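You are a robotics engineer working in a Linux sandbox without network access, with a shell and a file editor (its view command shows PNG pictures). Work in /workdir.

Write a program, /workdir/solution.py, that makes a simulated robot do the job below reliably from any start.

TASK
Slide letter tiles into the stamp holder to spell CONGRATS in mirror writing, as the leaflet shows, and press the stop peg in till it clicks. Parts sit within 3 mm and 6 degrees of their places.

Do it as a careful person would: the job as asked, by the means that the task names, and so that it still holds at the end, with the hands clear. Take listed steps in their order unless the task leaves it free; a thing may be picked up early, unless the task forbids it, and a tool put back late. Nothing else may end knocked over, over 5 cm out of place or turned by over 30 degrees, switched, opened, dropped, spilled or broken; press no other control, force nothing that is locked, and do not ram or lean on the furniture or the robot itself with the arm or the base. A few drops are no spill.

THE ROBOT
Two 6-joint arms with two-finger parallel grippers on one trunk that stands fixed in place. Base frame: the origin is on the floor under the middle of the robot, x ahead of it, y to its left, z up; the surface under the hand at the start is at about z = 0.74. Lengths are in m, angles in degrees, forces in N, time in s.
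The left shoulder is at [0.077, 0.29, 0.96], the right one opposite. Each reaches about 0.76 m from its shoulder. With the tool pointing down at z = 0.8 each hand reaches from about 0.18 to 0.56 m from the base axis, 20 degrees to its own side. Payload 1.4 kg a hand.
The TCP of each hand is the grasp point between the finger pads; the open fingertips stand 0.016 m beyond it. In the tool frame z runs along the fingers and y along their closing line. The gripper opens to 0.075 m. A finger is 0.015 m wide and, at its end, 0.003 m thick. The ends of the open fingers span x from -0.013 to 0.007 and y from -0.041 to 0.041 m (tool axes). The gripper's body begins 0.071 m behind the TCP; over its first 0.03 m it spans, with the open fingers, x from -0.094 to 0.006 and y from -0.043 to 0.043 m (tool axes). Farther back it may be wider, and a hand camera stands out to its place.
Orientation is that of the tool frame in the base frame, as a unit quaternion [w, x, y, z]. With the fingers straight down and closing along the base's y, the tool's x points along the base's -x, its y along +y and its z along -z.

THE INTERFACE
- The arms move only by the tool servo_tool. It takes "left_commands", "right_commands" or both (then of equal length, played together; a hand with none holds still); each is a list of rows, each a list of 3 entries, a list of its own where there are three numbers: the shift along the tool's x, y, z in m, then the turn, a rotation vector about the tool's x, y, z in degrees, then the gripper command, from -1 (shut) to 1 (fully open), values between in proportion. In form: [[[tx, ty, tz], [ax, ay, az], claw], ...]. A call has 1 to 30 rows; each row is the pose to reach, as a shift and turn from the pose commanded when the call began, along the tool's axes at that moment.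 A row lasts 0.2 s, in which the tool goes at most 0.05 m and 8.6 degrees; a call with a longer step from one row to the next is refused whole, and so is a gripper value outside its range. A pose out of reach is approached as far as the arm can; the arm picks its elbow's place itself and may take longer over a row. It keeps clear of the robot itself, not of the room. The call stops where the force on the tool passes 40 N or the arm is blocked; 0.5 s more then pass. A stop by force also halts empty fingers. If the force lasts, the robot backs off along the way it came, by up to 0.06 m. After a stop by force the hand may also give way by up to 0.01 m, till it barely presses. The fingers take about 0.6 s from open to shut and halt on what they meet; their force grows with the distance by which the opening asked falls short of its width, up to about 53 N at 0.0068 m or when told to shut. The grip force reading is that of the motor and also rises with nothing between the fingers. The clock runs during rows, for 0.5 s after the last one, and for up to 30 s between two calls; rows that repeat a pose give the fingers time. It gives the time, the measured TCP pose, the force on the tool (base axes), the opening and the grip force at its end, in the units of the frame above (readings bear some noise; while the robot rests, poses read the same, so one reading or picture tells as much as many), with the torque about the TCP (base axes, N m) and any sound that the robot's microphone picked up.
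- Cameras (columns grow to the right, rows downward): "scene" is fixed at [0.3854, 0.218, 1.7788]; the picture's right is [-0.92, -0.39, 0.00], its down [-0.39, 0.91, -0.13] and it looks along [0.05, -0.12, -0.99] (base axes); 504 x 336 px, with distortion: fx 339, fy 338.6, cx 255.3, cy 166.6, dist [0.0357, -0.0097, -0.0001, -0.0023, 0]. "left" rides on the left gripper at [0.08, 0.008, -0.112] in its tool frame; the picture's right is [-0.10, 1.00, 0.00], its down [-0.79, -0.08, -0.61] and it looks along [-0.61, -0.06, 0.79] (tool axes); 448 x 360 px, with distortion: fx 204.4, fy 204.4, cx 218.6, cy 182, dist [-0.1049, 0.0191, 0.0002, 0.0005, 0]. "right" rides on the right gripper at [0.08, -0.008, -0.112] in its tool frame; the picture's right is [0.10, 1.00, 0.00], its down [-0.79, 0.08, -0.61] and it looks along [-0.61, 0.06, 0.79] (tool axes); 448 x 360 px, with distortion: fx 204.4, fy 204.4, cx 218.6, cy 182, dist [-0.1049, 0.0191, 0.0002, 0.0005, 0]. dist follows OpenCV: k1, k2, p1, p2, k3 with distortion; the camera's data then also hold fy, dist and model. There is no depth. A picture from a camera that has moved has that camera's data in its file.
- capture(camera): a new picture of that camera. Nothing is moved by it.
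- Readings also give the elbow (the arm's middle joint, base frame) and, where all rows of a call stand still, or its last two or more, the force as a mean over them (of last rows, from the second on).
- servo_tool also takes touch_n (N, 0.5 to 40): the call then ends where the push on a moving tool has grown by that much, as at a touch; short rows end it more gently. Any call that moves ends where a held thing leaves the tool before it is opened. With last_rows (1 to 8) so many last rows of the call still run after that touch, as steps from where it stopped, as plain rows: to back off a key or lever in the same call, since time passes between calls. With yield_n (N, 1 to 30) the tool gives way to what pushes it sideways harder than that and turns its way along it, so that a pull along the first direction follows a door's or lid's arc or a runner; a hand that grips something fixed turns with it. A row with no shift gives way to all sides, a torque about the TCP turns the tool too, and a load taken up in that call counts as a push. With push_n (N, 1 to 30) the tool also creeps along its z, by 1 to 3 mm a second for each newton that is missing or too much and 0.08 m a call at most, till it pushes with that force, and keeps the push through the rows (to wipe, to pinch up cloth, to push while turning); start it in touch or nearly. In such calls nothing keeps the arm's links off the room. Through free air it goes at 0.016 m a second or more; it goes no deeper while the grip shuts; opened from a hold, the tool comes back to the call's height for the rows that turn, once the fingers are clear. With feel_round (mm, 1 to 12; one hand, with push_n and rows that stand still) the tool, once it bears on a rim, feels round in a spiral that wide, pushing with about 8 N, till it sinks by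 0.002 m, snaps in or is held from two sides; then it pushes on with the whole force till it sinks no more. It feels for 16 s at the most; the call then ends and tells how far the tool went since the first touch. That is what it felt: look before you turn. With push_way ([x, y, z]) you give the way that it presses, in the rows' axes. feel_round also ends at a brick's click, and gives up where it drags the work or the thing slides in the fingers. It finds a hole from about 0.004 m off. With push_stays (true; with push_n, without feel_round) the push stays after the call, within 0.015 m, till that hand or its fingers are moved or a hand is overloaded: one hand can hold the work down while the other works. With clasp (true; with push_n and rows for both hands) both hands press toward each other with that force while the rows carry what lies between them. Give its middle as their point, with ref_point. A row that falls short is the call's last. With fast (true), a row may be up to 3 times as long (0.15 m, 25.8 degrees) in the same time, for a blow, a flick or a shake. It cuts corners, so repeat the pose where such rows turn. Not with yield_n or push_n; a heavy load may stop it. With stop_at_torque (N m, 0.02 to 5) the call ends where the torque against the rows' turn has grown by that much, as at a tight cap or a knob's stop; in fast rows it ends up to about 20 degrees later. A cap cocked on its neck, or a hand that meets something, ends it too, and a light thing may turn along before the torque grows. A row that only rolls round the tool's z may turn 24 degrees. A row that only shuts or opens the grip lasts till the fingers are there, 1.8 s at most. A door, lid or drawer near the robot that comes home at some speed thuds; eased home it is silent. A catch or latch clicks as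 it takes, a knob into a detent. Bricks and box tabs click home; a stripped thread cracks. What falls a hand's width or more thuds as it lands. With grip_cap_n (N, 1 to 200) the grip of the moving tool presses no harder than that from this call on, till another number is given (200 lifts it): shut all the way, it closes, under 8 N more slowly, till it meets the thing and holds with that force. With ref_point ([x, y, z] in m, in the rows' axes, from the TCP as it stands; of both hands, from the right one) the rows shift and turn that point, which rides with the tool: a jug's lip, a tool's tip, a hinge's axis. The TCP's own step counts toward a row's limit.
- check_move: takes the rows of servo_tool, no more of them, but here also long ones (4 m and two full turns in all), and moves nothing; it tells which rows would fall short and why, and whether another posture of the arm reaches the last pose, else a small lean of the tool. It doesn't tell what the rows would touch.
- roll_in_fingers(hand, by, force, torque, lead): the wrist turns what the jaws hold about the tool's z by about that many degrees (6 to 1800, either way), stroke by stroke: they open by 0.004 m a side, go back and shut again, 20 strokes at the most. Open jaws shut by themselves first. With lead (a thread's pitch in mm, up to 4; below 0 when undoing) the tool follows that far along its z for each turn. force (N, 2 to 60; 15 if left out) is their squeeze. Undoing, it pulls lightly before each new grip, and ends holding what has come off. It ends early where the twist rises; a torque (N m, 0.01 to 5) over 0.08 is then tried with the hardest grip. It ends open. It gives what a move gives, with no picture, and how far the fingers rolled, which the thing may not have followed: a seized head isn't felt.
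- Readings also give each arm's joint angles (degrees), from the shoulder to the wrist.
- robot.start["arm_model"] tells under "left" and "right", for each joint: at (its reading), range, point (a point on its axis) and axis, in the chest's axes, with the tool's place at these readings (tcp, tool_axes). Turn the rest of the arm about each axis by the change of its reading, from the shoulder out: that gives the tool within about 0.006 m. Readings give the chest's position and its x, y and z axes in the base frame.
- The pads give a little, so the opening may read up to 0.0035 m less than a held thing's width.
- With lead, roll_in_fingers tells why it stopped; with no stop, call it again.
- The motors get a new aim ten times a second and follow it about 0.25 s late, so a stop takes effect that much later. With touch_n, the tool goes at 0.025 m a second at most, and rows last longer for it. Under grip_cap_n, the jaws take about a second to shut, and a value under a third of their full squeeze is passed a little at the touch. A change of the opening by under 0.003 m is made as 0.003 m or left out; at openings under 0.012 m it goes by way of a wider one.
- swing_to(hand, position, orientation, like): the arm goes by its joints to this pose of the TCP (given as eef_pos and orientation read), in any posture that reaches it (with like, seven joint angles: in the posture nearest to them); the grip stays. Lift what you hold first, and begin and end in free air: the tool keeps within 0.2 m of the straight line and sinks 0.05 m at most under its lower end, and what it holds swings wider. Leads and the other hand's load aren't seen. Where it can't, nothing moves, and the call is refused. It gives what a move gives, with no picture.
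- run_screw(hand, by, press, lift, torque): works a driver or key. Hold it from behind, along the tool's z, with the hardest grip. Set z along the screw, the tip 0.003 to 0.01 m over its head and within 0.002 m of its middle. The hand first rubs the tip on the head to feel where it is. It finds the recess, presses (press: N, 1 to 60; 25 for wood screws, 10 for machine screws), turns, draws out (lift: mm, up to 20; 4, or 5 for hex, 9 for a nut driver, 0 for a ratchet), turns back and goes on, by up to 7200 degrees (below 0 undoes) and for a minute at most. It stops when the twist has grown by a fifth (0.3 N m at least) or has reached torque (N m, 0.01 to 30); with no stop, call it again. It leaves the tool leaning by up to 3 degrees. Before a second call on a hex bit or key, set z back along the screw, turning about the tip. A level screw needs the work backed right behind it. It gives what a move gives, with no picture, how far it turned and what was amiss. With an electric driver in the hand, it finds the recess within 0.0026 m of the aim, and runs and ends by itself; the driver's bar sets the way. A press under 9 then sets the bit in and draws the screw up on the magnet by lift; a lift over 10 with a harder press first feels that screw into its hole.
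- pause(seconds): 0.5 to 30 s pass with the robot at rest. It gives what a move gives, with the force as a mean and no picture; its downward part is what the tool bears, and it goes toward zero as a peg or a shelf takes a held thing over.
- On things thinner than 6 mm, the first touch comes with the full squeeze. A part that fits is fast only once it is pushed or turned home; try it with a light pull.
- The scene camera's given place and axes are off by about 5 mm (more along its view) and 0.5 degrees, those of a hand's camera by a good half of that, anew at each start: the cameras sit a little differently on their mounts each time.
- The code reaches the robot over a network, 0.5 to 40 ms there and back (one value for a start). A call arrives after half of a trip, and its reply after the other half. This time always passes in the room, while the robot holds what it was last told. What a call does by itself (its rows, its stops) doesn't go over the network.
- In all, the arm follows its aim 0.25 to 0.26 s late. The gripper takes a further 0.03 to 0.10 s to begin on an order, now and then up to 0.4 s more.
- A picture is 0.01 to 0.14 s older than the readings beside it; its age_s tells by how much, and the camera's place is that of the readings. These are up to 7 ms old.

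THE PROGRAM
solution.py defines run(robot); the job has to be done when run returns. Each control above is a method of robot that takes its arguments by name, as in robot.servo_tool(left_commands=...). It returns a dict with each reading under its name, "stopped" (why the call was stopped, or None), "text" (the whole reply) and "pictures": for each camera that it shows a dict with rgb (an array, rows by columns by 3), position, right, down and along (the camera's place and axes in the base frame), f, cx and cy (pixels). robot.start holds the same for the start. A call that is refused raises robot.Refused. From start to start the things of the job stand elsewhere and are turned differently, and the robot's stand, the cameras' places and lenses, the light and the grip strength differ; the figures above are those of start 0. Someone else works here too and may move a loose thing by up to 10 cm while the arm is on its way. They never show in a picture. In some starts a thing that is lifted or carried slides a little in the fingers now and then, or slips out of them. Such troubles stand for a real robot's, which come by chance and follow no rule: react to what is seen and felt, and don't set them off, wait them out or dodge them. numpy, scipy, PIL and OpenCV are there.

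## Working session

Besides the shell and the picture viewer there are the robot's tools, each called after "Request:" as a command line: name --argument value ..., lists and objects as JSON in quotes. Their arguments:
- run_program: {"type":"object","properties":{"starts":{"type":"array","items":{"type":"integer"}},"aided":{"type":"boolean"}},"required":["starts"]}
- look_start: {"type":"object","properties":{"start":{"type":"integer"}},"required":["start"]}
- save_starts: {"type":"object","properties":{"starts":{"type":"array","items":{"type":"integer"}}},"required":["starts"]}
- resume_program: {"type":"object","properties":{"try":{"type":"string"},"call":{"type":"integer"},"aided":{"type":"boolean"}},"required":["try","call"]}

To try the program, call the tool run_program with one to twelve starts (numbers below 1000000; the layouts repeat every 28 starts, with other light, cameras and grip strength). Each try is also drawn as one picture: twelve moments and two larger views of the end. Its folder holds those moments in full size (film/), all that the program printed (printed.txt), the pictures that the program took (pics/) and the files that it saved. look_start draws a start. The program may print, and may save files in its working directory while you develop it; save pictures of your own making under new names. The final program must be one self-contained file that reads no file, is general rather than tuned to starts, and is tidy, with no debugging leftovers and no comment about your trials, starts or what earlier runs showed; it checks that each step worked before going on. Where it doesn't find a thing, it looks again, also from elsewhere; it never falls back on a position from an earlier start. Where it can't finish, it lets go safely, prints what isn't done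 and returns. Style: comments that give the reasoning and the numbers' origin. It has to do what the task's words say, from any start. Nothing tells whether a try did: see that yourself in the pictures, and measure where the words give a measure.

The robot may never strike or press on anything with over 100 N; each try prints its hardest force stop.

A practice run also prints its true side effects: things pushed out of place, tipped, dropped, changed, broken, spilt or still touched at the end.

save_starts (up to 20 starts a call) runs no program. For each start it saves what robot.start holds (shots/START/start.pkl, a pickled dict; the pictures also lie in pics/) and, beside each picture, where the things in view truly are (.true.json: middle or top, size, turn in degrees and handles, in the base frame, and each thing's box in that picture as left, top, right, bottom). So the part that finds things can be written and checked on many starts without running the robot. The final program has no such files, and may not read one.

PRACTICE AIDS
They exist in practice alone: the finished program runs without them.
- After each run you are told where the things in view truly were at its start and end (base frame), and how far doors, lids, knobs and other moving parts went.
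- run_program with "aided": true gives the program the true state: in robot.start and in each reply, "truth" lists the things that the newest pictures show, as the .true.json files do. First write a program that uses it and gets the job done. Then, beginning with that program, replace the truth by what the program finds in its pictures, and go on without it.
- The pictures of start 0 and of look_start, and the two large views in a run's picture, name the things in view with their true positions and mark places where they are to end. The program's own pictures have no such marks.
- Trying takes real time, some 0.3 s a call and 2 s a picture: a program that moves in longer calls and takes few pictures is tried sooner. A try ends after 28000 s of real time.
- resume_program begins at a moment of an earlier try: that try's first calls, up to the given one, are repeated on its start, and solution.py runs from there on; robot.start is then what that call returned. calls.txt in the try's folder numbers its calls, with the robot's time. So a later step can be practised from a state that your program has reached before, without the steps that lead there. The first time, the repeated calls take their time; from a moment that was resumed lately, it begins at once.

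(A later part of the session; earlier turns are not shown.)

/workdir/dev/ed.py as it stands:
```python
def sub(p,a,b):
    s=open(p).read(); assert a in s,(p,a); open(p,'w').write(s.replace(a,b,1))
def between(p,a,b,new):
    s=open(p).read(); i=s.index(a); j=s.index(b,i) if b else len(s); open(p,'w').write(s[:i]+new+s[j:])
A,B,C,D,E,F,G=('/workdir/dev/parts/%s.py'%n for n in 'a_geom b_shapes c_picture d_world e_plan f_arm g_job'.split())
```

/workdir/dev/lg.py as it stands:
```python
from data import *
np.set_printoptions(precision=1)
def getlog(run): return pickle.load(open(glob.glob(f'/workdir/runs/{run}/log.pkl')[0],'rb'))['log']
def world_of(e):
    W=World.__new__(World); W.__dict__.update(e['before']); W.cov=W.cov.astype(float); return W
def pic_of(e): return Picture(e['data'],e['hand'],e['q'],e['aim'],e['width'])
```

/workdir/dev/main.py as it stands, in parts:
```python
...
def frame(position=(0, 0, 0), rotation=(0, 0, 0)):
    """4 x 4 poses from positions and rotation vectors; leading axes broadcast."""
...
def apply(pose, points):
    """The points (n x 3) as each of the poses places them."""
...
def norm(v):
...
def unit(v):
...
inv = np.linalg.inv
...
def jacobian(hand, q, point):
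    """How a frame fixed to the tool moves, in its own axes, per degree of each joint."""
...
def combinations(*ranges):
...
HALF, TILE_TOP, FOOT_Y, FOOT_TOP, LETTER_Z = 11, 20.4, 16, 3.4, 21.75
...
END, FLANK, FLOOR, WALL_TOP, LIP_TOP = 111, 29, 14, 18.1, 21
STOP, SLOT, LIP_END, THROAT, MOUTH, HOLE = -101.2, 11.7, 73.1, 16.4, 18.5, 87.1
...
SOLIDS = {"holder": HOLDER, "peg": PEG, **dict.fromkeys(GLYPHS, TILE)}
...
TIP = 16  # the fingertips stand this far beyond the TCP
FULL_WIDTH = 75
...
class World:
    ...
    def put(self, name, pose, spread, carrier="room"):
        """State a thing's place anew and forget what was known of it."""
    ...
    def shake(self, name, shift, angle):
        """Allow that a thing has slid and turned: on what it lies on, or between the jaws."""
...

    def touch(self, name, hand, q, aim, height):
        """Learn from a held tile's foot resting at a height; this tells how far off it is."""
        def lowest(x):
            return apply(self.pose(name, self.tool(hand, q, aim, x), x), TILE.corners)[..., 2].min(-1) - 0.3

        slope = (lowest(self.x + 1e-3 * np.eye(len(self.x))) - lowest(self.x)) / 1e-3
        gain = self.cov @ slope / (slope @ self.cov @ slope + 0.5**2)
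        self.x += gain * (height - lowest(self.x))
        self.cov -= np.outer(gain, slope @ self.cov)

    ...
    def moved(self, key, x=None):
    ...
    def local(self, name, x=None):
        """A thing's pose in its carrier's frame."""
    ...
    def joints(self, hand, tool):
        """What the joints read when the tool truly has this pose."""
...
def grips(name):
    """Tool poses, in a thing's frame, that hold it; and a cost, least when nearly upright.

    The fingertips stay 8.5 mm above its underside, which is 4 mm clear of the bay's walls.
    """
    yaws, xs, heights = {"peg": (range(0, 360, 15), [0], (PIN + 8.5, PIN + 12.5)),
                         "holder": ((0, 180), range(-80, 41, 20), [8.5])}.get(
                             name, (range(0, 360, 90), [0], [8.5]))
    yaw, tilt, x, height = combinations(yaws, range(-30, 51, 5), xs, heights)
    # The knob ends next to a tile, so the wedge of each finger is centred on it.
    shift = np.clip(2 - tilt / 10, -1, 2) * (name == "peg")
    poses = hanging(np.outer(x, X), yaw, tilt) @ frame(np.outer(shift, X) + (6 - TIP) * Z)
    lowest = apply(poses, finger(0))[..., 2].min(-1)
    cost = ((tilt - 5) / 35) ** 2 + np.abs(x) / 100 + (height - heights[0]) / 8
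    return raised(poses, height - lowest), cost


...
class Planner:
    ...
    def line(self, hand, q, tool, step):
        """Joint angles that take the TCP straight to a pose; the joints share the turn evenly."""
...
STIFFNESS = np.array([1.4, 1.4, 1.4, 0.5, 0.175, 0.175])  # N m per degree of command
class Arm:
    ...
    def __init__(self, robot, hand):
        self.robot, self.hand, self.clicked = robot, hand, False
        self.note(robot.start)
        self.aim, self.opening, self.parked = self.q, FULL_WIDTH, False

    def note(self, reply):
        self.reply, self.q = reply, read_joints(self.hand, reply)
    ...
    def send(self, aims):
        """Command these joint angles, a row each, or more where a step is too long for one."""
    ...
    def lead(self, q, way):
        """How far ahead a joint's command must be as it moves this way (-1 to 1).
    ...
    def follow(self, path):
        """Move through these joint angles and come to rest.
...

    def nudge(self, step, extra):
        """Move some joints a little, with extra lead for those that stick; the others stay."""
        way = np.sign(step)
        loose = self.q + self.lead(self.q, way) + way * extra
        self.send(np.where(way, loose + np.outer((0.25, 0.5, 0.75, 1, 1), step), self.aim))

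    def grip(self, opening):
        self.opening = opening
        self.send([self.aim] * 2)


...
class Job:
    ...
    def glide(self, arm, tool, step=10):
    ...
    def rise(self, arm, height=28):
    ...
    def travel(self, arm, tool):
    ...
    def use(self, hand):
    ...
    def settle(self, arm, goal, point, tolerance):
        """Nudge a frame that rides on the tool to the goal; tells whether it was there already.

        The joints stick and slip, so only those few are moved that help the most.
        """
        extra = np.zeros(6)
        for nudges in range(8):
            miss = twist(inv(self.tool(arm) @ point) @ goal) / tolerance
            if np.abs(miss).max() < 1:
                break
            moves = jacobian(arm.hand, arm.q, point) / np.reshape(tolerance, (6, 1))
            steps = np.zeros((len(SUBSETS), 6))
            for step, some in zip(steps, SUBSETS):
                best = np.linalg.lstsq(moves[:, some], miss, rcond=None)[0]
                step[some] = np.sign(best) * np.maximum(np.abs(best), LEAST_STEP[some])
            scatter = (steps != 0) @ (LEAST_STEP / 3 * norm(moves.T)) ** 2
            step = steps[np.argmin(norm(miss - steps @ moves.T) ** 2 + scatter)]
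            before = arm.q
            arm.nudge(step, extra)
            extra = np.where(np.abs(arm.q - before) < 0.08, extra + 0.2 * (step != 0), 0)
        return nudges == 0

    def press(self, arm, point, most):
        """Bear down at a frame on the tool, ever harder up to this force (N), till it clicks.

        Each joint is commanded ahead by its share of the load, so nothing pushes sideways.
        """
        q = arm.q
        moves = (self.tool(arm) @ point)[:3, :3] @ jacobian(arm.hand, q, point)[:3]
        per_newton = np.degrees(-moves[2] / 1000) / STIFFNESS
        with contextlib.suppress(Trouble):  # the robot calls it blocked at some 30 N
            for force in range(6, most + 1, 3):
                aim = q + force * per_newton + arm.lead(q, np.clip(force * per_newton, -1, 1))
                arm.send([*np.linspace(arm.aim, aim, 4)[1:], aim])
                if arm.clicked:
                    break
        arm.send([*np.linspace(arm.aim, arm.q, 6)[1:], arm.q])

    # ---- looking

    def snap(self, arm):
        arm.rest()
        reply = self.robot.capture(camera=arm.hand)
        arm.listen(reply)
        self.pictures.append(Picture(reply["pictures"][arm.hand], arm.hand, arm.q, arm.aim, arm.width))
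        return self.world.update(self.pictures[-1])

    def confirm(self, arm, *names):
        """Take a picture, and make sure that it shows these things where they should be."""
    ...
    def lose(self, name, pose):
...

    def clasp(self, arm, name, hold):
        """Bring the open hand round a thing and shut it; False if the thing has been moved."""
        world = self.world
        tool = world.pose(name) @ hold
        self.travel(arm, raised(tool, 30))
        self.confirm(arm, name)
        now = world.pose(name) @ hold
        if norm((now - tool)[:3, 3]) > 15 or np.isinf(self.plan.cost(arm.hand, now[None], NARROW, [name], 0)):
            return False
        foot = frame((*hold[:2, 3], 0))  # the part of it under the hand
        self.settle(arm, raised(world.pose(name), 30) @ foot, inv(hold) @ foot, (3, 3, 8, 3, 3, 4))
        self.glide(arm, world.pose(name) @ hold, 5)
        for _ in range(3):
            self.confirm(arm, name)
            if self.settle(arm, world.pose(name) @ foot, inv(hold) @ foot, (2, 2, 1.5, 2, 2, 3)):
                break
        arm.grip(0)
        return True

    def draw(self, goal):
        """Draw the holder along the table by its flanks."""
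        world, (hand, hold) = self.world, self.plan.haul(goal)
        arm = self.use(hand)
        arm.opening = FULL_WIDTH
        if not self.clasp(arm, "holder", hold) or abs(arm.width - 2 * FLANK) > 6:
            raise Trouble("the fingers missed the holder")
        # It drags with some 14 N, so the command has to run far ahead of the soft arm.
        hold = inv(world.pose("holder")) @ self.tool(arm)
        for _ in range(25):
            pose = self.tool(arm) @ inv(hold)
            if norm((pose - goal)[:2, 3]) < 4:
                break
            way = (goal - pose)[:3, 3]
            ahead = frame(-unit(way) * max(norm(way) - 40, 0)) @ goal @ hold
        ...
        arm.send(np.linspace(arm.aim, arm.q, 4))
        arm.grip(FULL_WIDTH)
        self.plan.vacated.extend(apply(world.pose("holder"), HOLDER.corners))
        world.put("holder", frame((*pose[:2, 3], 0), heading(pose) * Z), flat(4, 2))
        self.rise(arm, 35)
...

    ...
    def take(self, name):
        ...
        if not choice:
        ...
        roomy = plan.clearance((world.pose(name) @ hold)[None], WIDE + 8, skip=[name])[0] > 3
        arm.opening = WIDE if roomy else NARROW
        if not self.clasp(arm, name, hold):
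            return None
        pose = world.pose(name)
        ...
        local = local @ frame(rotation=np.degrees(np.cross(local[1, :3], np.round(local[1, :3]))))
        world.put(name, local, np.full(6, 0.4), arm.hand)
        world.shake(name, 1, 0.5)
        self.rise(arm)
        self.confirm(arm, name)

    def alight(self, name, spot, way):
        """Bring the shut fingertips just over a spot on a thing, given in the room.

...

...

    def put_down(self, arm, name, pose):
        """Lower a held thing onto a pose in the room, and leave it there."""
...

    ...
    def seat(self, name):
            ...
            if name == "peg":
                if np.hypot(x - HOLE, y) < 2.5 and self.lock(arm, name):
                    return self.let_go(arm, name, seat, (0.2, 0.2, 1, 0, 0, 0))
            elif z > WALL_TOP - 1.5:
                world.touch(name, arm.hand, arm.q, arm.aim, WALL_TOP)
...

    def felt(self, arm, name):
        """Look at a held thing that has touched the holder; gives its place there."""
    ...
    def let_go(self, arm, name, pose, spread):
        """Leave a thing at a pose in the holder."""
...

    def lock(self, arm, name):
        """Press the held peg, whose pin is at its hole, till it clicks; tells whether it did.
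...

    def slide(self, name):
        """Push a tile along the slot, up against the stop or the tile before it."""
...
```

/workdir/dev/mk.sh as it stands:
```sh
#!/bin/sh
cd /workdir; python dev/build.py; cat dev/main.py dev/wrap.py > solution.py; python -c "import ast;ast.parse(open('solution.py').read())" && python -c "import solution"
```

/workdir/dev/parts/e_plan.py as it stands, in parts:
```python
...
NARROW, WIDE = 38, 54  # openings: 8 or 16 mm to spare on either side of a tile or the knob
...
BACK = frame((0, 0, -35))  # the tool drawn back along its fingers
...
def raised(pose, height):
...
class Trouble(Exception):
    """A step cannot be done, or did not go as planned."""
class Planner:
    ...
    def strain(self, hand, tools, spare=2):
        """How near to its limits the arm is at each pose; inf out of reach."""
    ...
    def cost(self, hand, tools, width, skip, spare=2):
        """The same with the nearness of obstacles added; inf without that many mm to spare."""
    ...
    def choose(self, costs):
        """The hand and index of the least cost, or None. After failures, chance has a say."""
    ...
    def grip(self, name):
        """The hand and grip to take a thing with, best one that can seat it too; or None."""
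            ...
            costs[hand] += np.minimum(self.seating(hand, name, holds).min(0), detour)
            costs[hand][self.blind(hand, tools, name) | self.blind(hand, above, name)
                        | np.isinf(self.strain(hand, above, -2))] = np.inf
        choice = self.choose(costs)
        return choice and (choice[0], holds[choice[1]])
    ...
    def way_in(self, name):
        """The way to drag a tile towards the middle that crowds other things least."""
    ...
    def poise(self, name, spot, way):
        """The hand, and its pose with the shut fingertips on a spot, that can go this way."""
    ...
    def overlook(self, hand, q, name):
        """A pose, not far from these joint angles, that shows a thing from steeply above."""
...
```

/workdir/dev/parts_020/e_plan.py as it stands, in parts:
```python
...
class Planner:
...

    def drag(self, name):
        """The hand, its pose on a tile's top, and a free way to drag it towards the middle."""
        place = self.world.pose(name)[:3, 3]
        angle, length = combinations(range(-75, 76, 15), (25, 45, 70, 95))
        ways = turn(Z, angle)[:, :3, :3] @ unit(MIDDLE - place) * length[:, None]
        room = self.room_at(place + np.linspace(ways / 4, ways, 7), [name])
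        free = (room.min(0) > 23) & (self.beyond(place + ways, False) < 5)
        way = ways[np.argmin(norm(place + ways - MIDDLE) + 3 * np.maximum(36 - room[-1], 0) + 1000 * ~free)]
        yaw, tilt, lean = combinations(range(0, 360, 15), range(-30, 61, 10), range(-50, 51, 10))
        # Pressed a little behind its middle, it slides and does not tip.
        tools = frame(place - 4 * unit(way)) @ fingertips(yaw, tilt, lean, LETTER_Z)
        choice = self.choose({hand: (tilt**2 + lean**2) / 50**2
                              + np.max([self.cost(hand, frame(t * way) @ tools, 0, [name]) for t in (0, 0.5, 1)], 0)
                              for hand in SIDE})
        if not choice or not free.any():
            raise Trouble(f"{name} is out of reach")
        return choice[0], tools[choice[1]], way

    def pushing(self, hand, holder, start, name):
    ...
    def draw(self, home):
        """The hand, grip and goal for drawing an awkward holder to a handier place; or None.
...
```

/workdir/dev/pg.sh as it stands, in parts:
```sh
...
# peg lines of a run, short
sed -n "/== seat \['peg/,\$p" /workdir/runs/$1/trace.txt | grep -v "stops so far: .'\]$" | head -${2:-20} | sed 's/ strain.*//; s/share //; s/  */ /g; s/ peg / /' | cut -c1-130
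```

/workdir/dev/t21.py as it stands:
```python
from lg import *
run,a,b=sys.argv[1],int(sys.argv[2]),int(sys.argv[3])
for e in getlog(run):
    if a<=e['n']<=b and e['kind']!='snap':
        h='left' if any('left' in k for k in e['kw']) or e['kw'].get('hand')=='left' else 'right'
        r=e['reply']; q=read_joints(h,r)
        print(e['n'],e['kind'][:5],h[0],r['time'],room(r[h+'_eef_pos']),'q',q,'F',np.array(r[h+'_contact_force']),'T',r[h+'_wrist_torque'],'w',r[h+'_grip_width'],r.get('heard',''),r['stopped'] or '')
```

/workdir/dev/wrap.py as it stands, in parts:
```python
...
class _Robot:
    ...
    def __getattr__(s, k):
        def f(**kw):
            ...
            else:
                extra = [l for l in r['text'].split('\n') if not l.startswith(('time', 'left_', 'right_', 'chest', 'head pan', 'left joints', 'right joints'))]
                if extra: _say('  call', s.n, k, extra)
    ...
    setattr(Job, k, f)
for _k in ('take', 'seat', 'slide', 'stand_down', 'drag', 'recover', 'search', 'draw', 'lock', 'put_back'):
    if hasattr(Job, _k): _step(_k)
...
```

```bash
cd /workdir/dev; python - <<'E'
from ed import *
# adaptive nudges
between(F,"    def nudge(self, step, extra):","    def grip(self, opening):",'''    def nudge(self, step):
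        """Move some joints a little; the others stay. Each learns from its shortfall."""
        way, before = np.sign(step), self.q
        loose = self.q + self.lead(self.q, way) + way * self.extra
        self.send(np.where(way, loose + np.outer((0.25, 0.5, 0.75, 1, 1), step), self.aim))
        self.extra = np.clip(self.extra + way * (before + step - self.q) / 2, -0.7, 0.7)

    def bear(self, q, torque):
        """Command what makes the soft joints, when at q, put out these torques (N m)."""
        ahead = torque / STIFFNESS
        aim = q + ahead + self.lead(q, np.clip(ahead, -1, 1))
        self.send([*np.linspace(self.aim, aim, 4)[1:], aim])

    def relax(self):
        """Take the strain out of the joints."""
        self.send([*np.linspace(self.aim, self.q, 6)[1:], self.q])

''')
sub(F,"        self.aim, self.opening, self.parked = self.q, FULL_WIDTH, False\n","        self.aim, self.opening, self.parked = self.q, FULL_WIDTH, False\n        self.extra = np.zeros(6)\n")
sub(G,"        extra = np.zeros(6)\n","")
between(G,"            step = steps[np.argmin(norm(miss","        return nudges == 0",'''            arm.nudge(steps[np.argmin(norm(miss - steps @ moves.T) ** 2 + scatter)])
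''')
between(G,"    def press(self, arm, point, most):","    # ---- looking",'''    def exert(self, arm, q, point, force):
        """Have the arm, once at q, exert a force (N) at a frame on the tool, and no other."""
        moves = (self.tool(arm) @ point)[:3, :3] @ jacobian(arm.hand, q, point)[:3]
        arm.bear(q, np.degrees(force @ moves) / 1000)

''')
between(G,"    def clasp(self, arm, name, hold):","    def draw(self, goal):",'''    def approach(self, arm, name, hold, back, point, opening):
        """Bring the hand to a pose on a thing, from a pose farther back; both in its frame.

        The hand is aimed by this point of the thing. False if the thing has been moved.
        """
        world, plan = self.world, self.plan
        pose, point = world.pose(name), frame(point)
        blind = plan.blind(arm.hand, pose @ np.array([hold, back]), name).any()
        self.travel(arm, plan.overlook(arm.hand, arm.q, name) if blind else pose @ back)
        self.confirm(arm, name)
        now = world.pose(name) @ hold
        if (norm((now - pose @ hold)[:3, 3]) > 15
                or np.isinf(plan.cost(arm.hand, now[None], min(opening, NARROW), [name], 0))):
            return False
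        if opening != arm.opening:
            arm.grip(opening)
        if blind:
            self.travel(arm, world.pose(name) @ back)
        rider = inv(hold) @ point
        self.settle(arm, world.pose(name) @ back @ rider, rider, (3, 3, 8, 3, 3, 4))
        self.glide(arm, world.pose(name) @ hold, 5)
        for _ in range(3):
            self.confirm(arm, *([] if blind else [name]))
            if self.settle(arm, world.pose(name) @ point, rider, (2, 2, 1.5, 2, 2, 3)):
                break
        return True

    def clasp(self, arm, name, hold, opening):
        """Bring the open hand down round a thing and shut it; False if the thing has been moved."""
        arm.opening = opening
        if not self.approach(arm, name, hold, raised(hold, 30), (*hold[:2, 3], 0), opening):
            return False
        arm.grip(0)
        return True

''')
between(G,"        arm.opening = FULL_WIDTH\n","        arm.grip(FULL_WIDTH)\n",'''        if not self.clasp(arm, "holder", hold, FULL_WIDTH) or abs(arm.width - 2 * FLANK) > 6:
            raise Trouble("the fingers missed the holder")
        # The pull grows till it slides, at about 14 N. A slight lift keeps the hand from
        # bearing down on it, which would only add to the friction.
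        pose, force = world.pose("holder"), 6
        hold, way = inv(pose) @ self.tool(arm), unit((goal - pose)[:3, 3])
        left = (goal - pose)[:3, 3] @ way
        while left > 5 and force < 28:
            q = world.joints(hand, frame(-way * max(left - 10, 0)) @ goal @ hold)
            self.exert(arm, q, frame(TIP * Z), force * way + 3 * Z)
            pose = self.tool(arm) @ inv(hold)
            before, left = left, (goal - pose)[:3, 3] @ way
            force += 2 * (left > before - 4)
        arm.relax()
''')
sub(G,"""        arm.opening = WIDE if roomy else NARROW
        if not self.clasp(arm, name, hold):
""","""        if not self.clasp(arm, name, hold, WIDE if roomy else NARROW):
""")
sub(G,"""        world.put(name, local, np.full(6, 0.4), arm.hand)
        world.shake(name, 1, 0.5)
        self.rise(arm)
        self.confirm(arm, name)
""","""        blind = plan.blind(arm.hand, self.tool(arm)[None], name)[0]
        world.put(name, local, np.full(6, 0.4), arm.hand)
        world.shake(name, 3 if blind else 1, 0.5)
        self.rise(arm)
        if not blind:
            self.confirm(arm, name)
""")
between(G,"    def alight(self, name, spot, way):","    def put_down(",'''    def drag(self, name):
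        """Drag a tile by its top. Pressed a little behind its middle, it does not tip."""
        world, way = self.world, self.plan.way_in(name)
        spot = world.pose(name)[:3, 3] + LETTER_Z * Z - 4 * unit(way)
        hand, tool = self.plan.poise(name, spot, way)
        arm, back = self.use(hand), inv(world.pose(name))
        arm.opening = WIDE  # shut fingers would hide it
        hover = back @ raised(tool, 6)
        if self.approach(arm, name, hover, back @ tool @ BACK, apply(back, spot[None])[0], 0):
            tool = raised(world.pose(name) @ hover, -14)
            self.glide(arm, tool, 4)
            self.glide(arm, frame(way) @ tool, 6)
            self.rise(arm, 40)
            self.lose(name, frame(way) @ world.pose(name))
            arm.grip(WIDE)
            self.snap(arm)

''')
between(G,"    def lock(self, arm, name):","    def slide(self, name):",'''    def press(self, arm, name):
        """Press the held peg down, ever harder, till it clicks; tells whether it did."""
        q = arm.q
        with contextlib.suppress(Trouble):  # at some 30 N the robot may call the arm blocked
            for force in range(6, 37, 3):
                self.exert(arm, q, self.world.local(name), -force * Z)
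                if arm.clicked:
                    break
        arm.relax()
        return arm.clicked

''')
between(G,"""                if np.hypot(x - HOLE, y) < 2.5""","""            elif z > WALL_TOP - 1.5:""",'''                if np.hypot(x - HOLE, y) < 2.5 and self.press(arm, name):
                    return self.let_go(arm, name, seat, (0.2, 0.2, 1, 0, 0, 0))
                if self.felt(arm, name)[2] > FLOOR - 3:  # the pin has missed, and stands on the floor
                    world.touch(name, arm.hand, arm.q, arm.aim, FLOOR)
''')
between(D,"    def touch(self","        slope = (lowest",'''    def touch(self, name, hand, q, aim, height):
        """Learn from a held thing's resting at a height; this tells how far off it is."""
        def lowest(x):
            return apply(self.pose(name, self.tool(hand, q, aim, x), x), SOLIDS[name].corners)[..., 2].min(-1) - 0.3

''')
between(E,"            costs[hand][self.blind(hand, tools, name)","        choice = self.choose(costs)",'''            costs[hand] += 4 * (self.blind(hand, tools, name) | self.blind(hand, above, name))
            costs[hand][np.isinf(self.strain(hand, above, -2))] = np.inf
''')
sub('wrap.py',"'draw', 'lock', 'put_back'","'draw', 'press', 'put_back'")
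sub('wrap.py',"'head pan', 'left joints', 'right joints'))]","'head pan', 'left joints', 'right joints', 'stops so far'))]")
E
grep -n "def blind" -A5 parts/e_plan.py; python t31.py 8 12 18 | cut -c1-200
```

```text
149:    def blind(self, hand, tools, name):
150-        """From which of these poses the robot's plate hides a thing."""
151-        cameras = (tools @ self.world.lens(hand))[..., :3, 3]
152-        return PLATE.entry(self.world.pose(name)[:3, 3] + PINCH, cameras, 6) < 1
153-
154-    def choose(self, costs):
8 H1.2 | G drag r [65. 69.] tilt30 blindTrue ok | peg l  yaw 180 tilt 0 cost 1.1 gap 4.6 24s
12 H3.7 | S push l 135,0,15 c2.4 look el77 d181 dq24 | A via | peg r  yaw -180 tilt -5 cost 1.3 gap 3.9 18s
18 H0.5 | R via | G drag r [25. -1.] tilt44 blindTrue AGAIN | C via | peg l  yaw -0 tilt -10 cost 1.4 gap 3.9 24s
```

```bash
cd /workdir/dev; python - <<'E'
from ed import *
sub(E,"combinations(yaws, range(-30, 51, 5), xs, heights)","combinations(yaws, range(-45, 51, 5), xs, heights)")
E
python t31.py 8 18 | cut -c1-200; sh sm.sh 022_start18 | cut -c1-250;  sh sm.sh 022_start8 | cut -c1-250 | head -3; grep -n -A8 "== drag" ../runs/022_start18/trace.txt | grep -v "^--" | sed 's/ strain.*//; s/  */ /g' | cut -c1-140 | head -60
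```

```text
8 H1.2 | G drag r [65. 69.] tilt30 blindTrue ok | peg l  yaw 180 tilt 0 cost 1.1 gap 4.6 20s
18 H0.5 | R via | G drag r [25. -1.] tilt44 blindTrue AGAIN | C via | peg l  yaw -0 tilt -10 cost 1.4 gap 3.9 20s
#### 022_start18 su, S:se,t,s,p, T:t,s,p, A:t,s,p, R:t,s,st,t,s,p, G:t,dr,se,t,dr,t,dr,re,se,t,dr,t,dr,t,re,se,t,s,p, N:t,s,p, O:t,s,p, C:t,dr,se,t,dr,t,dr,t,dr,t,dr,t,dr,t,dr,t,s,st,t,s,p, peg:t,s,lo,re,se,lo,re,se,lo,re,se,lo,re,se,lo,re,lo,re,se,l
 373 alight r G w0.0 share -1.00 h 1.00 est [353.1 -36.5 0. 0. 0. -78.2] true [351.8 -36. ] z0 yaw-79 tilt0 << G ?
 436 clasp l G w53.7 share 0.00 h -1.00 est [339.7 -15.9 0. 0. 0. -75. ] true [339.4 -15.4] z0 yaw-74 tilt0 << G ?
 868 lock l peg w54.4 share 0.15 h 0.96 est [ 87.2 -0. 10. 0. 0. 180. ] true [88.5 4.2] z8 yaw-79 tilt71 << peg ?
 899 alight l peg w54.4 share 0.46 h 0.95 est [87.1 0. 10.2 0. 0. 0. ] true [88.5 4.2] z8 yaw-79 tilt71 << peg ?
 920 alight r peg w0.0 share 0.35 h 1.00 est [87.3 0.1 12.7 0. 0. 0. ] true [88.5 4.2] z8 yaw-79 tilt71 << peg ?
 937 alight l peg w54.4 share 0.41 h 0.83 est [86.9 0. 12.8 0. 0. -0. ] true [88.5 4.2] z8 yaw-79 tilt71 << peg ?
  call 978 servo_tool ['stops so far: 1', 'stopped in row 3 (left hand): the arm was blocked (hand on something outside); the commanded pose is now th
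 966 alight l peg w0.0 share 0.72 h 0.93 est [86.8 0.2 14.3 0. 0. -0. ] true [88.5 4.2] z8 yaw-79 tilt71 << stopped in row 3 (left hand): the arm w
  call 979 pause ['stops so far: 1']
  call 980 servo_tool ['stops so far: 1']
  call 981 swing_to ['stops so far: 1']
 986 alight l peg w53.7 share 0.47 h 0.86 est [86.8 0.2 14.4 0. 0. -0. ] true [88.5 4.2] z8 yaw-77 tilt71 << peg ?
1010 alight r peg w0.0 share 0.45 h 0.87 est [87.1 0.3 6.7 0. 0. -0. ] true [88.5 4.2] z8 yaw-77 tilt71 << peg ?
1027 alight l peg w53.7 share 0.47 h 0.78 est [87.1 0. -0.5 0. 0. -0. ] true [88.5 4.2] z8 yaw-77 tilt71 << peg ?
end {'E': [-5.0, 4.0, 0.0]}
cpu 98 calls 1035
#### 022_start8 su, S:t,s,p, T:t,s,p, A:t,s,p, R:t,s,p, G:se,t,dr,t,s,p, N:t,s,p, O:t,s,p, C:t,s,p, peg:t,s,lo,re,lo,re,se,lo,re,lo,re,se,re,se,lo,re,lo,re,se,lo,re,
  call 595 servo_tool ['stops so far: 1', 'stopped in row 4 (right hand): the arm was blocked (hand on something outside); the commanded pose is now t
 584 alight r peg w0.0 share 1.00 h 0.91 est [ 87.1 0.2 10.5 0. 0. 180. ] true [86.7 0.1] z10 yaw-48 tilt0 << stopped in row 4 (right hand): the arm 
74:== drag ['G'] at call 325
75- 328 alight l G w54.1 share 0.98 h -1.00 est [354.8 -58.9 0. 0. 0. -80.8] true [354.4 -57.7] z0 yaw-80 tilt0 F [ 0.4 -1. -0.1]
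76- 334 alight l G w0.0 share -1.00 h 0.75 est [354.8 -59. 0. 0. 0. -80.8] true [354.4 -57.7] z0 yaw-80 tilt0 F [-2. 6.2 0.5]
77- 340 drag l G w54.1 F [ 1.8 -4.6 -0.2]
78-== search ['G'] at call 340
79- 343 search l G w54.1 share 1.00 h 0.70 est [352.4 -49.1 0. 0. 0. -78.4] true [352.3 -48.5] z0 yaw-78 tilt0 F [-0.1 -1.2 -0.4]
80- 345 search l G w54.1 share 1.00 h 1.00 est [352.3 -49.1 0. 0. 0. -78.6] true [352.3 -48.5] z0 yaw-78 tilt0 F [-0.2 -1.6 0.5]
81-== take ['G'] at call 345
82:== drag ['G'] at call 345
83- 351 alight r G w53.7 share 1.00 h 0.77 est [352.5 -49. 0. 0. 0. -78.8] true [352.3 -48.5] z0 yaw-78 tilt0 F [ 0.7 -0.5 0.9]
84- 356 alight r G w0.0 share -1.00 h -1.00 est [352.5 -49. 0. 0. 0. -78.8] true [352.3 -48.5] z0 yaw-78 tilt0 F [ 0.3 -0.3 1.5]
85- 360 alight r G w0.0 share -1.00 h -1.00 est [352.5 -49. 0. 0. 0. -78.8] true [352.3 -48.5] z0 yaw-78 tilt0 F [ 2.9 0.4 -1.6]
86- 366 drag r G w54.1 share 1.00 h 0.94 est [353.6 -36.4 0. 0. 0. -77.8] true [351.8 -36. ] z0 yaw-79 tilt0 F [-0.7 0.1 -1.8]
87-== take ['G'] at call 366
88:== drag ['G'] at call 366
89- 369 alight r G w54.1 share 1.00 h 0.86 est [353.2 -36.6 0. 0. 0. -78.2] true [351.8 -36. ] z0 yaw-79 tilt0 F [-0.6 -0.4 -0.3]
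90- 373 alight r G w0.0 share -1.00 h 1.00 est [353.1 -36.5 0. 0. 0. -78.2] true [351.8 -36. ] z0 yaw-79 tilt0 F [ 0.7 -0.6 1.8]
91-!! trouble G is not where it should be
92-== recover [] at call 373
93- 378 recover r w0.0 F [0.5 0.1 0.6]
94-== search ['G'] at call 378
95- 381 search r G w0.0 share 0.96 h -1.00 est [353. -37. 0. 0. 0. -78.9] true [351.8 -36. ] z0 yaw-79 tilt0 F [-1.5 -1.3 -0.7]
96- 383 search r G w0.0 share 0.96 h -1.00 est [353. -37. 0. 0. 0. -78.9] true [351.8 -36. ] z0 yaw-79 tilt0 F [-0.7 0.3 -0.7]
98:== drag ['G'] at call 383
99- 389 alight l G w54.1 share 1.00 h 0.68 est [352.8 -36.7 0. 0. 0. -77.8] true [351.8 -36. ] z0 yaw-79 tilt0 F [ 2. -1.5 0.8]
100- 394 alight l G w0.0 share -1.00 h -1.00 est [352.8 -36.7 0. 0. 0. -77.8] true [351.8 -36. ] z0 yaw-79 tilt0 F [-3.5 7.2 1. ]
101- 398 alight l G w0.0 share -1.00 h -1.00 est [352.8 -36.7 0. 0. 0. -77.9] true [351.8 -36. ] z0 yaw-79 tilt0 F [-1.2 1.8 0.4]
102- 404 drag l G w53.7 share 0.89 h -1.00 est [348.4 -32.6 0. 0. 0. -76.1] true [347.5 -32.7] z0 yaw-75 tilt0 F [ 2.5 -1.8 -2.1]
103-== take ['G'] at call 404
104:== drag ['G'] at call 404
105- 412 alight r G w53.4 share 1.00 h 0.96 est [348.8 -32.8 0. 0. 0. -75.6] true [347.5 -32.7] z0 yaw-75 tilt0 F [0.4 0.2 1.1]
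106- 417 alight r G w0.0 share -1.00 h 0.74 est [348.9 -32.8 0. 0. 0. -75.6] true [347.5 -32.7] z0 yaw-75 tilt0 F [0.6 0.2 2.1]
107- 420 alight r G w0.0 share -1.00 h 0.69 est [348.9 -33. 0. 0. 0. -75.6] true [347.5 -32.7] z0 yaw-75 tilt0 F [1. 0.1 1.1]
108- 426 drag r G w54.1 share 1.00 h 0.90 est [339.5 -15.4 0. 0. 0. -75.1] true [339.4 -15.4] z0 yaw-74 tilt0 F [ 0.9 -0.2 -2.1]
109-== take ['G'] at call 426
110- 432 clasp l G w53.7 share 0.91 h -1.00 est [339.7 -15.9 0. 0. 0. -75. ] true [339.4 -15.4] z0 yaw-74 tilt0 F [-1. 1.4 -0.6]
111- 436 clasp l G w53.7 share 0.00 h -1.00 est [339.7 -15.9 0. 0. 0. -75. ] true [339.4 -15.4] z0 yaw-74 tilt0 F [-1.7 1.6 1.8]
112-!! trouble G is not where it should be
159:== drag ['C'] at call 591
160- 594 alight l C w54.4 share 0.95 h -1.00 est [-208. 224.2 0. 0. 0. 163.3] true [-206.6 223.5] z0 yaw163 tilt0 F [-2.5 0.3 0.8]
161- 598 alight l C w0.0 share 0.90 h -1.00 est [-208.1 224.3 0. 0. 0. 163.2] true [-206.6 223.5] z0 yaw163 tilt0 F [-9.3 2.8 2.2]
162- 604 drag l C w54.4 F [ 1. -0.5 -2.2]
163-== search ['C'] at call 604
164- 607 search l C w54.4 share 1.00 h 0.96 est [-205.4 227.8 0. 0. 0. 163.4] true [-204.6 225.9] z0 yaw163 tilt0 F [-0.1 0.4 -0.2]
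165- 609 search l C w54.4 share 1.00 h 1.00 est [-205.3 227.9 0. 0. 0. 162.9] true [-204.6 225.9] z0 yaw163 tilt0 F [-1.2 0.2 -0.1]
166-== take ['C'] at call 609
167:== drag ['C'] at call 609
168- 612 alight l C w54.4 share 1.00 h -1.00 est [-205.2 227.8 0. 0. 0. 162.2] true [-204.6 225.9] z0 yaw163 tilt0 F [ 0. -0.6 0.5]
169- 616 alight l C w0.0 share 0.94 h -1.00 est [-205.2 228. 0. 0. 0. 162.4] true [-204.6 225.9] z0 yaw163 tilt0 F [-7.4 1.4 1.3]
170- 619 alight l C w0.0 share 0.97 h -1.00 est [-205.3 228.1 0. 0. 0. 162.3] true [-204.6 225.9] z0 yaw163 tilt0 F [-7.2 2.5 2.7]
171- 625 drag l C w53.4 share 0.98 h -1.00 est [-205.5 230.3 0. 0. 0. 161.5] true [-204.2 227.3] z0 yaw162 tilt0 F [ 1.2 -1. -2.5]
172-== take ['C'] at call 625
173:== drag ['C'] at call 625
174- 628 alight l C w53.4 share 1.00 h -1.00 est [-205.2 229.9 0. 0. 0. 161.6] true [-204.2 227.3] z0 yaw162 tilt0 F [-2.4 0.2 1. ]
175- 632 alight l C w0.0 share 1.00 h -1.00 est [-204.9 230. 0. 0. 0. 161.6] true [-204.2 227.3] z0 yaw162 tilt0 F [-7.4 2.6 1.2]
176- 638 drag l C w54.1 share 0.98 h -1.00 est [-201.5 229.9 0. 0. 0. 162.5] true [-200.6 227.1] z0 yaw163 tilt0 F [ 0.2 -1.3 -2.5]
177-== take ['C'] at call 638
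178:== drag ['C'] at call 638
179- 641 alight l C w54.1 share 1.00 h -1.00 est [-201.3 229.7 0. 0. 0. 162.2] true [-200.6 227.1] z0 yaw163 tilt0 F [-1.2 1.5 -0.5]
180- 645 alight l C w0.0 share 0.94 h -1.00 est [-201. 229.7 0. 0. 0. 162.3] true [-200.6 227.1] z0 yaw163 tilt0 F [-7.3 3. 2.1]
```

```bash
cd /workdir/dev; python t21.py 022_start18 595 603 | cut -c1-125; echo;  python t21.py 022_start18 633 637 | cut -c1-125; echo; grep -A5 "== drag" ../runs/022_start21/trace.txt | grep -v "^--" | sed 's/ strain.*//; s/  */ /g' | cut -c1-140 | head -14; python full.py 022_start18 594 598 604 328
```

```text
595 servo l 1039.8 [685.2 146.4  56.5] q [-15.7  65.3  55.9  21.9   7.7  83. ] F [ 0.9  0.1 -0.1] T [0.04, 0.04, 0.0] w 0.0  
596 servo l 1043.5 [707.7 137.4  33.3] q [-15.9  76.4  38.9  27.4   7.7  82.5] F [-7.9  2.6  1.7] T [0.0, -0.06, -0.03] w 0.0
597 pause r 1044.5 [ 299.3 -342.   385.6] q [-10.  -15.   84.9  80.1  -0.    0. ] F [-0.1  0.8  0.2] T [0.02, -0.01, 0.03] w 
599 servo l 1046.8 [711.6 136.   25.5] q [-15.8  78.   38.   25.8   8.   82.7] F [-7.1  1.4  2.3] T [0.02, 0.06, 0.05] w 0.0 
600 servo l 1052.2 [633.   81.1  17.8] q [-24.3  62.5  71.2   8.5   2.3  75.7] F [ 5.3 -2.1 -1.4] T [0.04, 0.09, -0.07] w 0.0
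601 servo l 1054.3 [635.   84.1  57.2] q [-23.9  58.   70.4  13.7   2.5  75.8] F [ 0.1 -1.2 -2.6] T [-0.02, -0.05, 0.04] w 0.
602 servo l 1055.7 [634.9  84.2  58.5] q [-23.9  57.8  70.5  13.8   2.5  75.8] F [ 1.3 -0.3 -1.8] T [-0.06, -0.01, 0.0] w 0.0
603 pause r 1056.7 [ 299.3 -342.   385.6] q [-10.  -15.   84.9  80.1  -0.    0. ] F [-1.   0.   0.2] T [0.0, 0.0, 0.0] w 0.03

633 servo l 1107.6 [713.4 131.2  24.8] q [-16.8  71.5  58.9   0.9   5.5  80.6] F [-6.4  1.7  3.7] T [0.0, 0.09, -0.03] w 0.0 
634 servo l 1112.4 [633.5  77.7  15.2] q [-25.5  61.2  82.3 -10.7  -1.2  74.9] F [ 4.2 -2.8 -2.2] T [0.02, 0.06, -0.06] w 0.0
635 servo l 1114.5 [634.7  80.7  52.7] q [-25.1  55.9  82.8  -5.8  -1.   75. ] F [ 0.5  0.3 -2.4] T [0.02, -0.05, 0.01] w 0.0
636 servo l 1115.8 [634.5  80.3  52.9] q [-25.2  55.9  82.7  -5.8  -1.1  75. ] F [-0.8  0.7 -2.4] T [-0.03, -0.05, -0.01] w 0
637 pause r 1116.9 [ 299.3 -342.   385.6] q [-10.  -15.   84.9  80.1  -0.    0. ] F [ 0.2 -1.2  0.4] T [-0.01, 0.03, -0.02] w

== drag ['R'] at call 258
 265 alight l R w53.9 share 0.98 h -1.00 est [-298.8 164.5 0. 0. 0. 163.3] true [-299.5 162.2] z0 yaw164 tilt0 F [-2.4 0.4 2.2]
 269 alight l R w0.0 share 0.92 h -1.00 est [-298.6 164.4 0. 0. 0. 163.7] true [-299.5 162.2] z0 yaw164 tilt0 F [-8.9 3.1 1.1]
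 272 alight l R w0.0 share 0.90 h -1.00 est [-298.5 164.3 0. 0. 0. 163.9] true [-299.5 162.2] z0 yaw164 tilt0 F [-7.5 2.4 1.9]
 278 drag l R w54.1 F [-0.1 0.1 -2. ]
== search ['R'] at call 278
== drag ['R'] at call 403
 406 alight l R w54.1 share 0.97 h -1.00 est [-263.9 140.3 0. 0. 0. 144.3] true [-264.4 137.3] z0 yaw146 tilt0 F [ 0.2 -1.2 1.2]
 410 alight l R w0.0 share 0.93 h -1.00 est [-263.9 140.2 0. 0. 0. 144.3] true [-264.4 137.3] z0 yaw146 tilt0 F [-8.3 1.5 1.3]
 414 alight l R w0.0 share 0.96 h -1.00 est [-264.1 140.4 0. 0. 0. 144.3] true [-266.3 139.8] z0 yaw146 tilt0 F [-7.2 1.5 1.3]
 420 drag l R w53.7 F [-2. -0.6 -1.9]
== search ['R'] at call 420
== drag ['C'] at call 692
 699 alight l C w53.9 share 0.95 h -1.00 est [-259.3 108.3 0. 0. 0. 101.6] true [-258.2 101.8] z0 yaw100 tilt0 F [-3.3 0.4 -0.5]
```

View /workdir/dev/m.png

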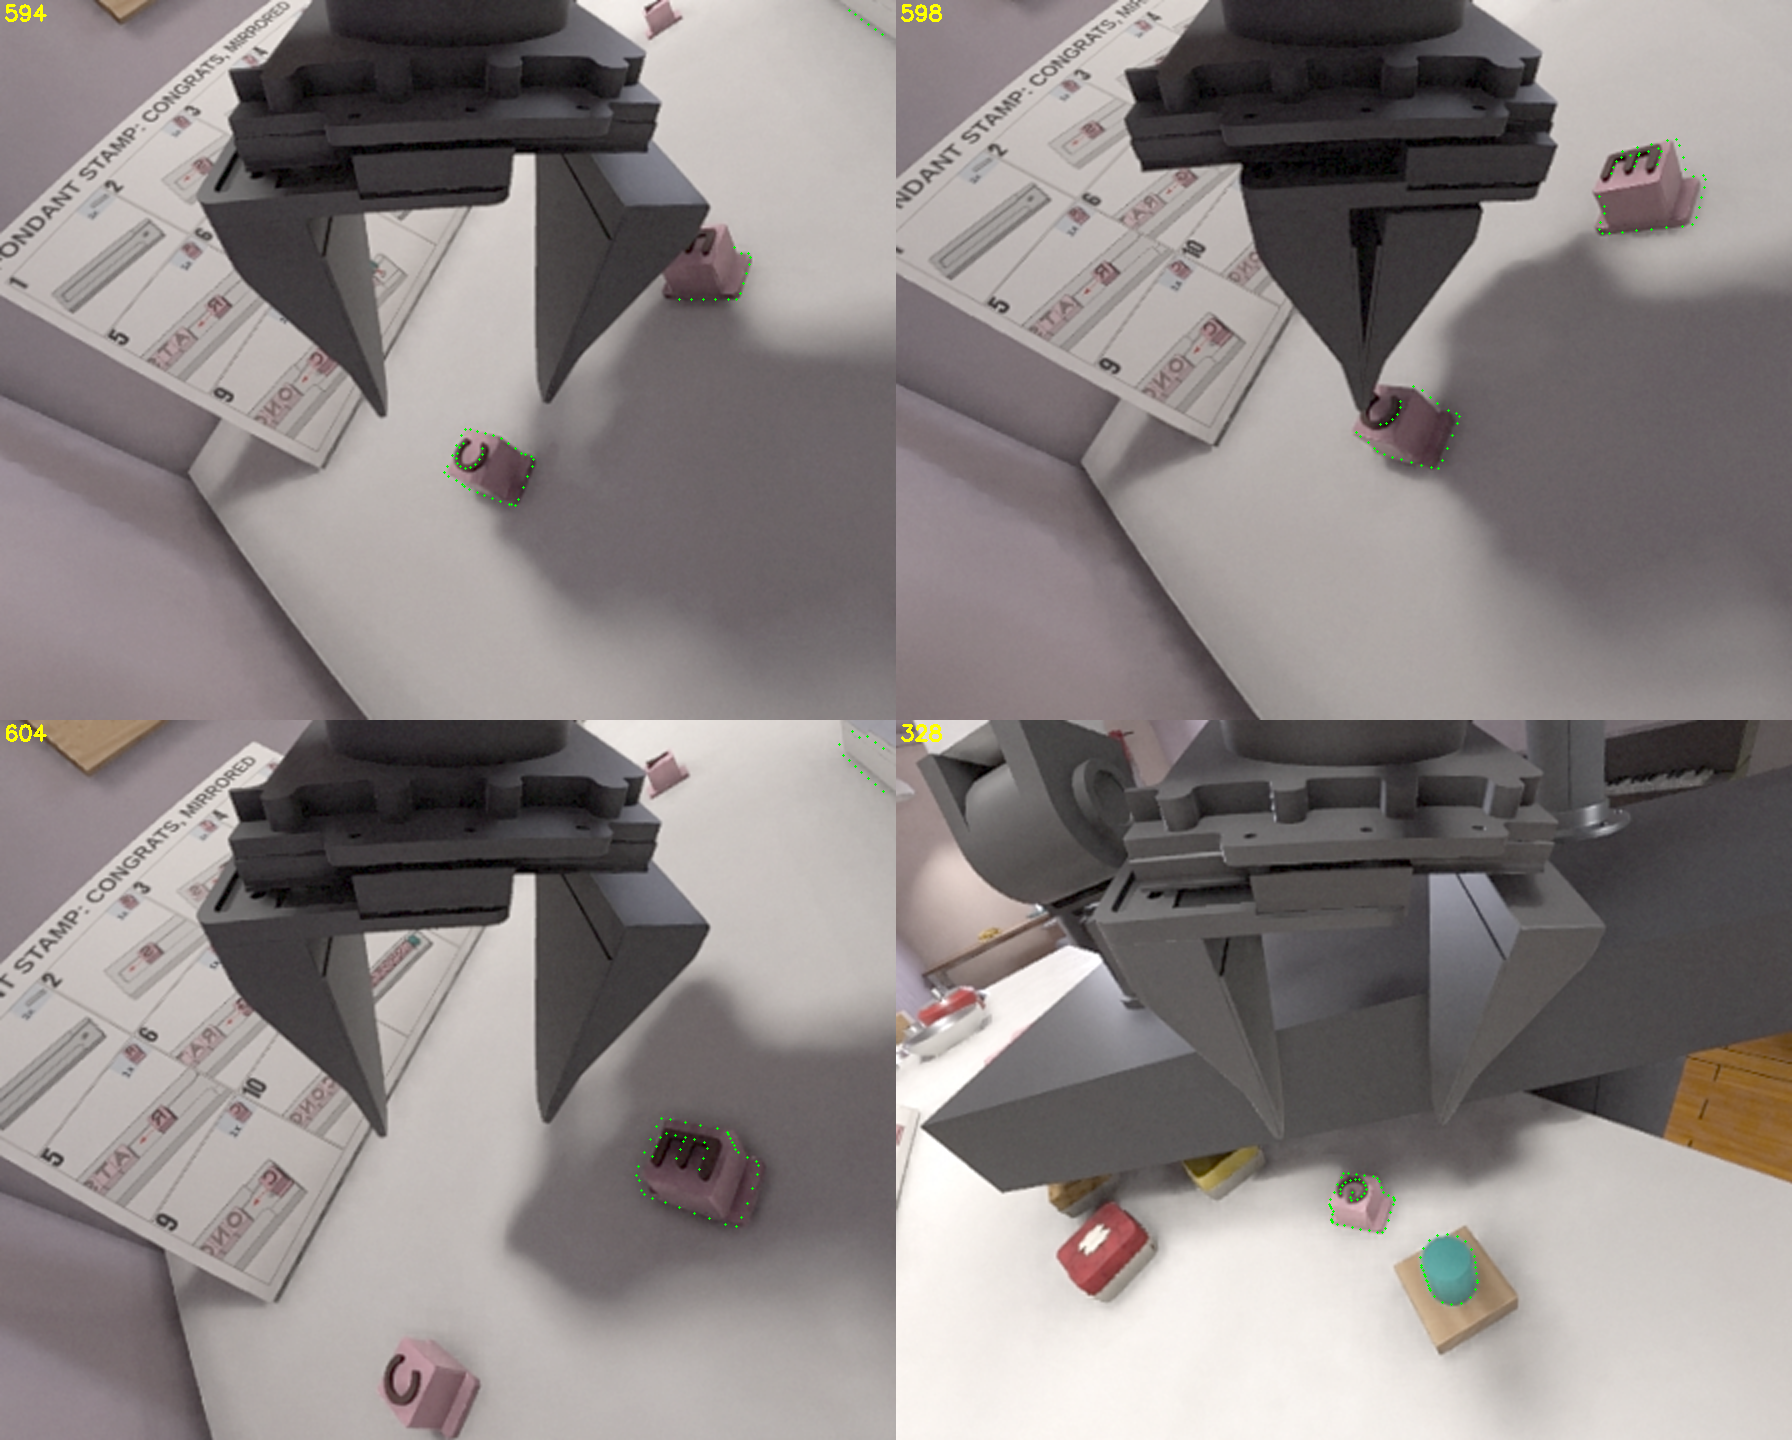

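```bash
cd /workdir/dev; python - <<'E'
from ed import *
sub(E,"combinations(yaws, range(-45, 51, 5), xs, heights)","combinations(yaws, range(-30, 51, 5), xs, heights)")
between(G,"    def exert(self","    # ---- looking",'''    def flex(self, arm, point, force):
        """How far each joint's command must run ahead to exert a force (N) at a point of the tool."""
        moves = self.tool(arm)[:3, :3] @ jacobian(arm.hand, arm.q, frame(point))[:3]
        return np.degrees(force @ moves) / 1000 / STIFFNESS

''')
between(F,"    def bear(self","        self.send([*np.linspace(self.aim, aim",'''    def bear(self, q, flex):
        """Strain against something that holds the joints at q."""
        aim = q + flex + self.lead(q, np.clip(flex, -1, 1))
''')
sub(G,"self.exert(arm, q, frame(TIP * Z), force * way + 3 * Z)","arm.bear(q, self.flex(arm, TIP * Z, force * way + 3 * Z))")
sub(G,"""        q = arm.q
        with contextlib.suppress(Trouble):  # at some 30 N the robot may call the arm blocked
            for force in range(6, 37, 3):
                self.exert(arm, q, self.world.local(name), -force * Z)
""","""        q, flex = arm.q, self.flex(arm, self.world.local(name)[:3, 3], -Z)
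        with contextlib.suppress(Trouble):  # at some 30 N the robot may call the arm blocked
            for force in range(6, 37, 3):
                arm.bear(q, force * flex)
""")
between(G,"            tool = raised(world.pose(name) @ hover, -14)","            self.rise(arm, 40)",'''            tool = raised(world.pose(name) @ hover, -6)
            q = world.joints(hand, tool)
            stroke = np.vstack([[q] * 8, self.plan.line(hand, q, frame(way) @ tool, 6)])
            # Under 4 N, the joints' friction could lift the fingers off it.
            arm.follow(stroke + self.flex(arm, TIP * Z, 2 * unit(way) - 4 * Z))
''')
E
python resume.py 022_start12:peg 022_start18:C 022_start22:peg 022_start7:peg; rm -f /workdir/trace.txt
```

```text
022_start12:peg call 498 time 816.0
022_start18:C call 591 time 1029.7
022_start22:peg call 786 time 1332.2
022_start7:peg call 774 time 1236.4
```

Request:
resume_program --try "022_start12" --call 498 --aided true

```text
start 12: the program ran to its end; ended at 891 s after 48 calls; force stops 0; side effects: none; picture: runs/026_start12/film.png
truly, at the start (base frame, m): stamp holder middle [0.328, 0.013, 0.751], turned -148.0 degrees; letter s tile middle [0.572, -0.009, 0.752], turned -150.0 degrees; letter t tile middle [0.37, -0.079, 0.752], turned 179.0 degrees; letter a tile middle [0.206, -0.076, 0.752], turned 8.0 degrees; letter r tile middle [0.469, -0.235, 0.752], turned 68.0 degrees; letter g tile middle [0.49, -0.084, 0.752], turned 104.0 degrees; letter n tile middle [0.44, -0.141, 0.752], turned -129.0 degrees; letter o tile middle [0.524, -0.202, 0.752], turned 51.0 degrees; letter c tile middle [0.447, 0.176, 0.752], turned 38.0 degrees; teal stop peg middle [0.188, -0.203, 0.761], turned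 169.0 degrees; letter y tile middle [0.332, -0.24, 0.752], turned -119.0 degrees; peg block middle [0.188, -0.203, 0.747], turned -101.0 degrees; letter e tile middle [0.516, 0.042, 0.752], turned -144.0 degrees; stamp leaflet middle [0.637, -0.297, 0.873], turned -132.0 degrees
truly, at the end (base frame, m): stamp holder middle [0.328, 0.013, 0.751], turned -148.0 degrees; letter s tile middle [0.404, 0.061, 0.766], turned 32.0 degrees; letter t tile middle [0.385, 0.049, 0.766], turned -148.0 degrees; letter a tile middle [0.367, 0.038, 0.766], turned -148.0 degrees; letter r tile middle [0.349, 0.026, 0.766], turned -148.0 degrees; letter g tile middle [0.33, 0.014, 0.766], turned -148.0 degrees; letter n tile middle [0.312, 0.002, 0.766], turned -148.0 degrees; letter o tile middle [0.293, -0.009, 0.766], turned -148.0 degrees; letter c tile middle [0.275, -0.021, 0.766], turned -148.0 degrees; teal stop peg middle [0.254, -0.034, 0.761], turned -159.0 degrees; letter y tile middle [0.332, -0.24, 0.752], turned -119.0 degrees; peg block middle [0.19, -0.203, 0.747], turned -101.0 degrees
truly, parts that move: pink box inner wall turns from 90 (shut) to 0 (open) degrees: -0 at the start, -0 to -0 on the way, -0 at the end; pink box wall top turns from 90 (shut) to 0 (open) degrees: -0 at the start, -0 to -0 on the way, -0 at the end
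```

Request:
resume_program --try "022_start7" --call 774 --aided true

```text
start 7: the program ran to its end; ended at 1362 s after 91 calls; force stops 0; side effects: none; picture: runs/027_start7/film.png
truly, at the start (base frame, m): stamp holder middle [0.627, 0.096, 0.751], turned -31.0 degrees; letter s tile middle [0.464, -0.039, 0.752], turned -97.0 degrees; letter t tile middle [0.271, -0.117, 0.752], turned -110.0 degrees; letter a tile middle [0.533, -0.014, 0.752], turned -72.0 degrees; letter r tile middle [0.227, -0.025, 0.752], turned 124.0 degrees; letter g tile middle [0.395, 0.113, 0.752], turned -82.0 degrees; letter n tile middle [0.382, -0.114, 0.752], turned -140.0 degrees; letter o tile middle [0.39, -0.213, 0.752], turned 130.0 degrees; letter c tile middle [0.283, -0.054, 0.752], turned -84.0 degrees; teal stop peg middle [0.278, -0.275, 0.761], turned 145.0 degrees; letter e tile middle [0.516, 0.042, 0.752], turned -144.0 degrees; letter y tile middle [0.332, -0.24, 0.752], turned -119.0 degrees; peg block middle [0.278, -0.275, 0.747], turned -125.0 degrees
truly, at the end (base frame, m): stamp holder middle [0.625, 0.092, 0.751], turned -33.0 degrees; letter s tile middle [0.549, 0.141, 0.766], turned -33.0 degrees; letter t tile middle [0.568, 0.129, 0.766], turned -33.0 degrees; letter a tile middle [0.586, 0.117, 0.766], turned -33.0 degrees; letter r tile middle [0.604, 0.105, 0.766], turned -33.0 degrees; letter g tile middle [0.623, 0.093, 0.766], turned -33.0 degrees; letter n tile middle [0.641, 0.081, 0.766], turned -33.0 degrees; letter o tile middle [0.659, 0.069, 0.766], turned 147.0 degrees; letter c tile middle [0.678, 0.058, 0.766], turned -33.0 degrees; teal stop peg middle [0.698, 0.045, 0.761], turned -158.0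 degrees; peg block middle [0.279, -0.276, 0.747], turned -126.0 degrees; letter y tile middle [0.332, -0.24, 0.752], turned -119.0 degrees
truly, parts that move: pink box inner wall turns from 90 (shut) to 0 (open) degrees: -0 at the start, -0 to -0 on the way, -0 at the end
peg is not where it should be
```

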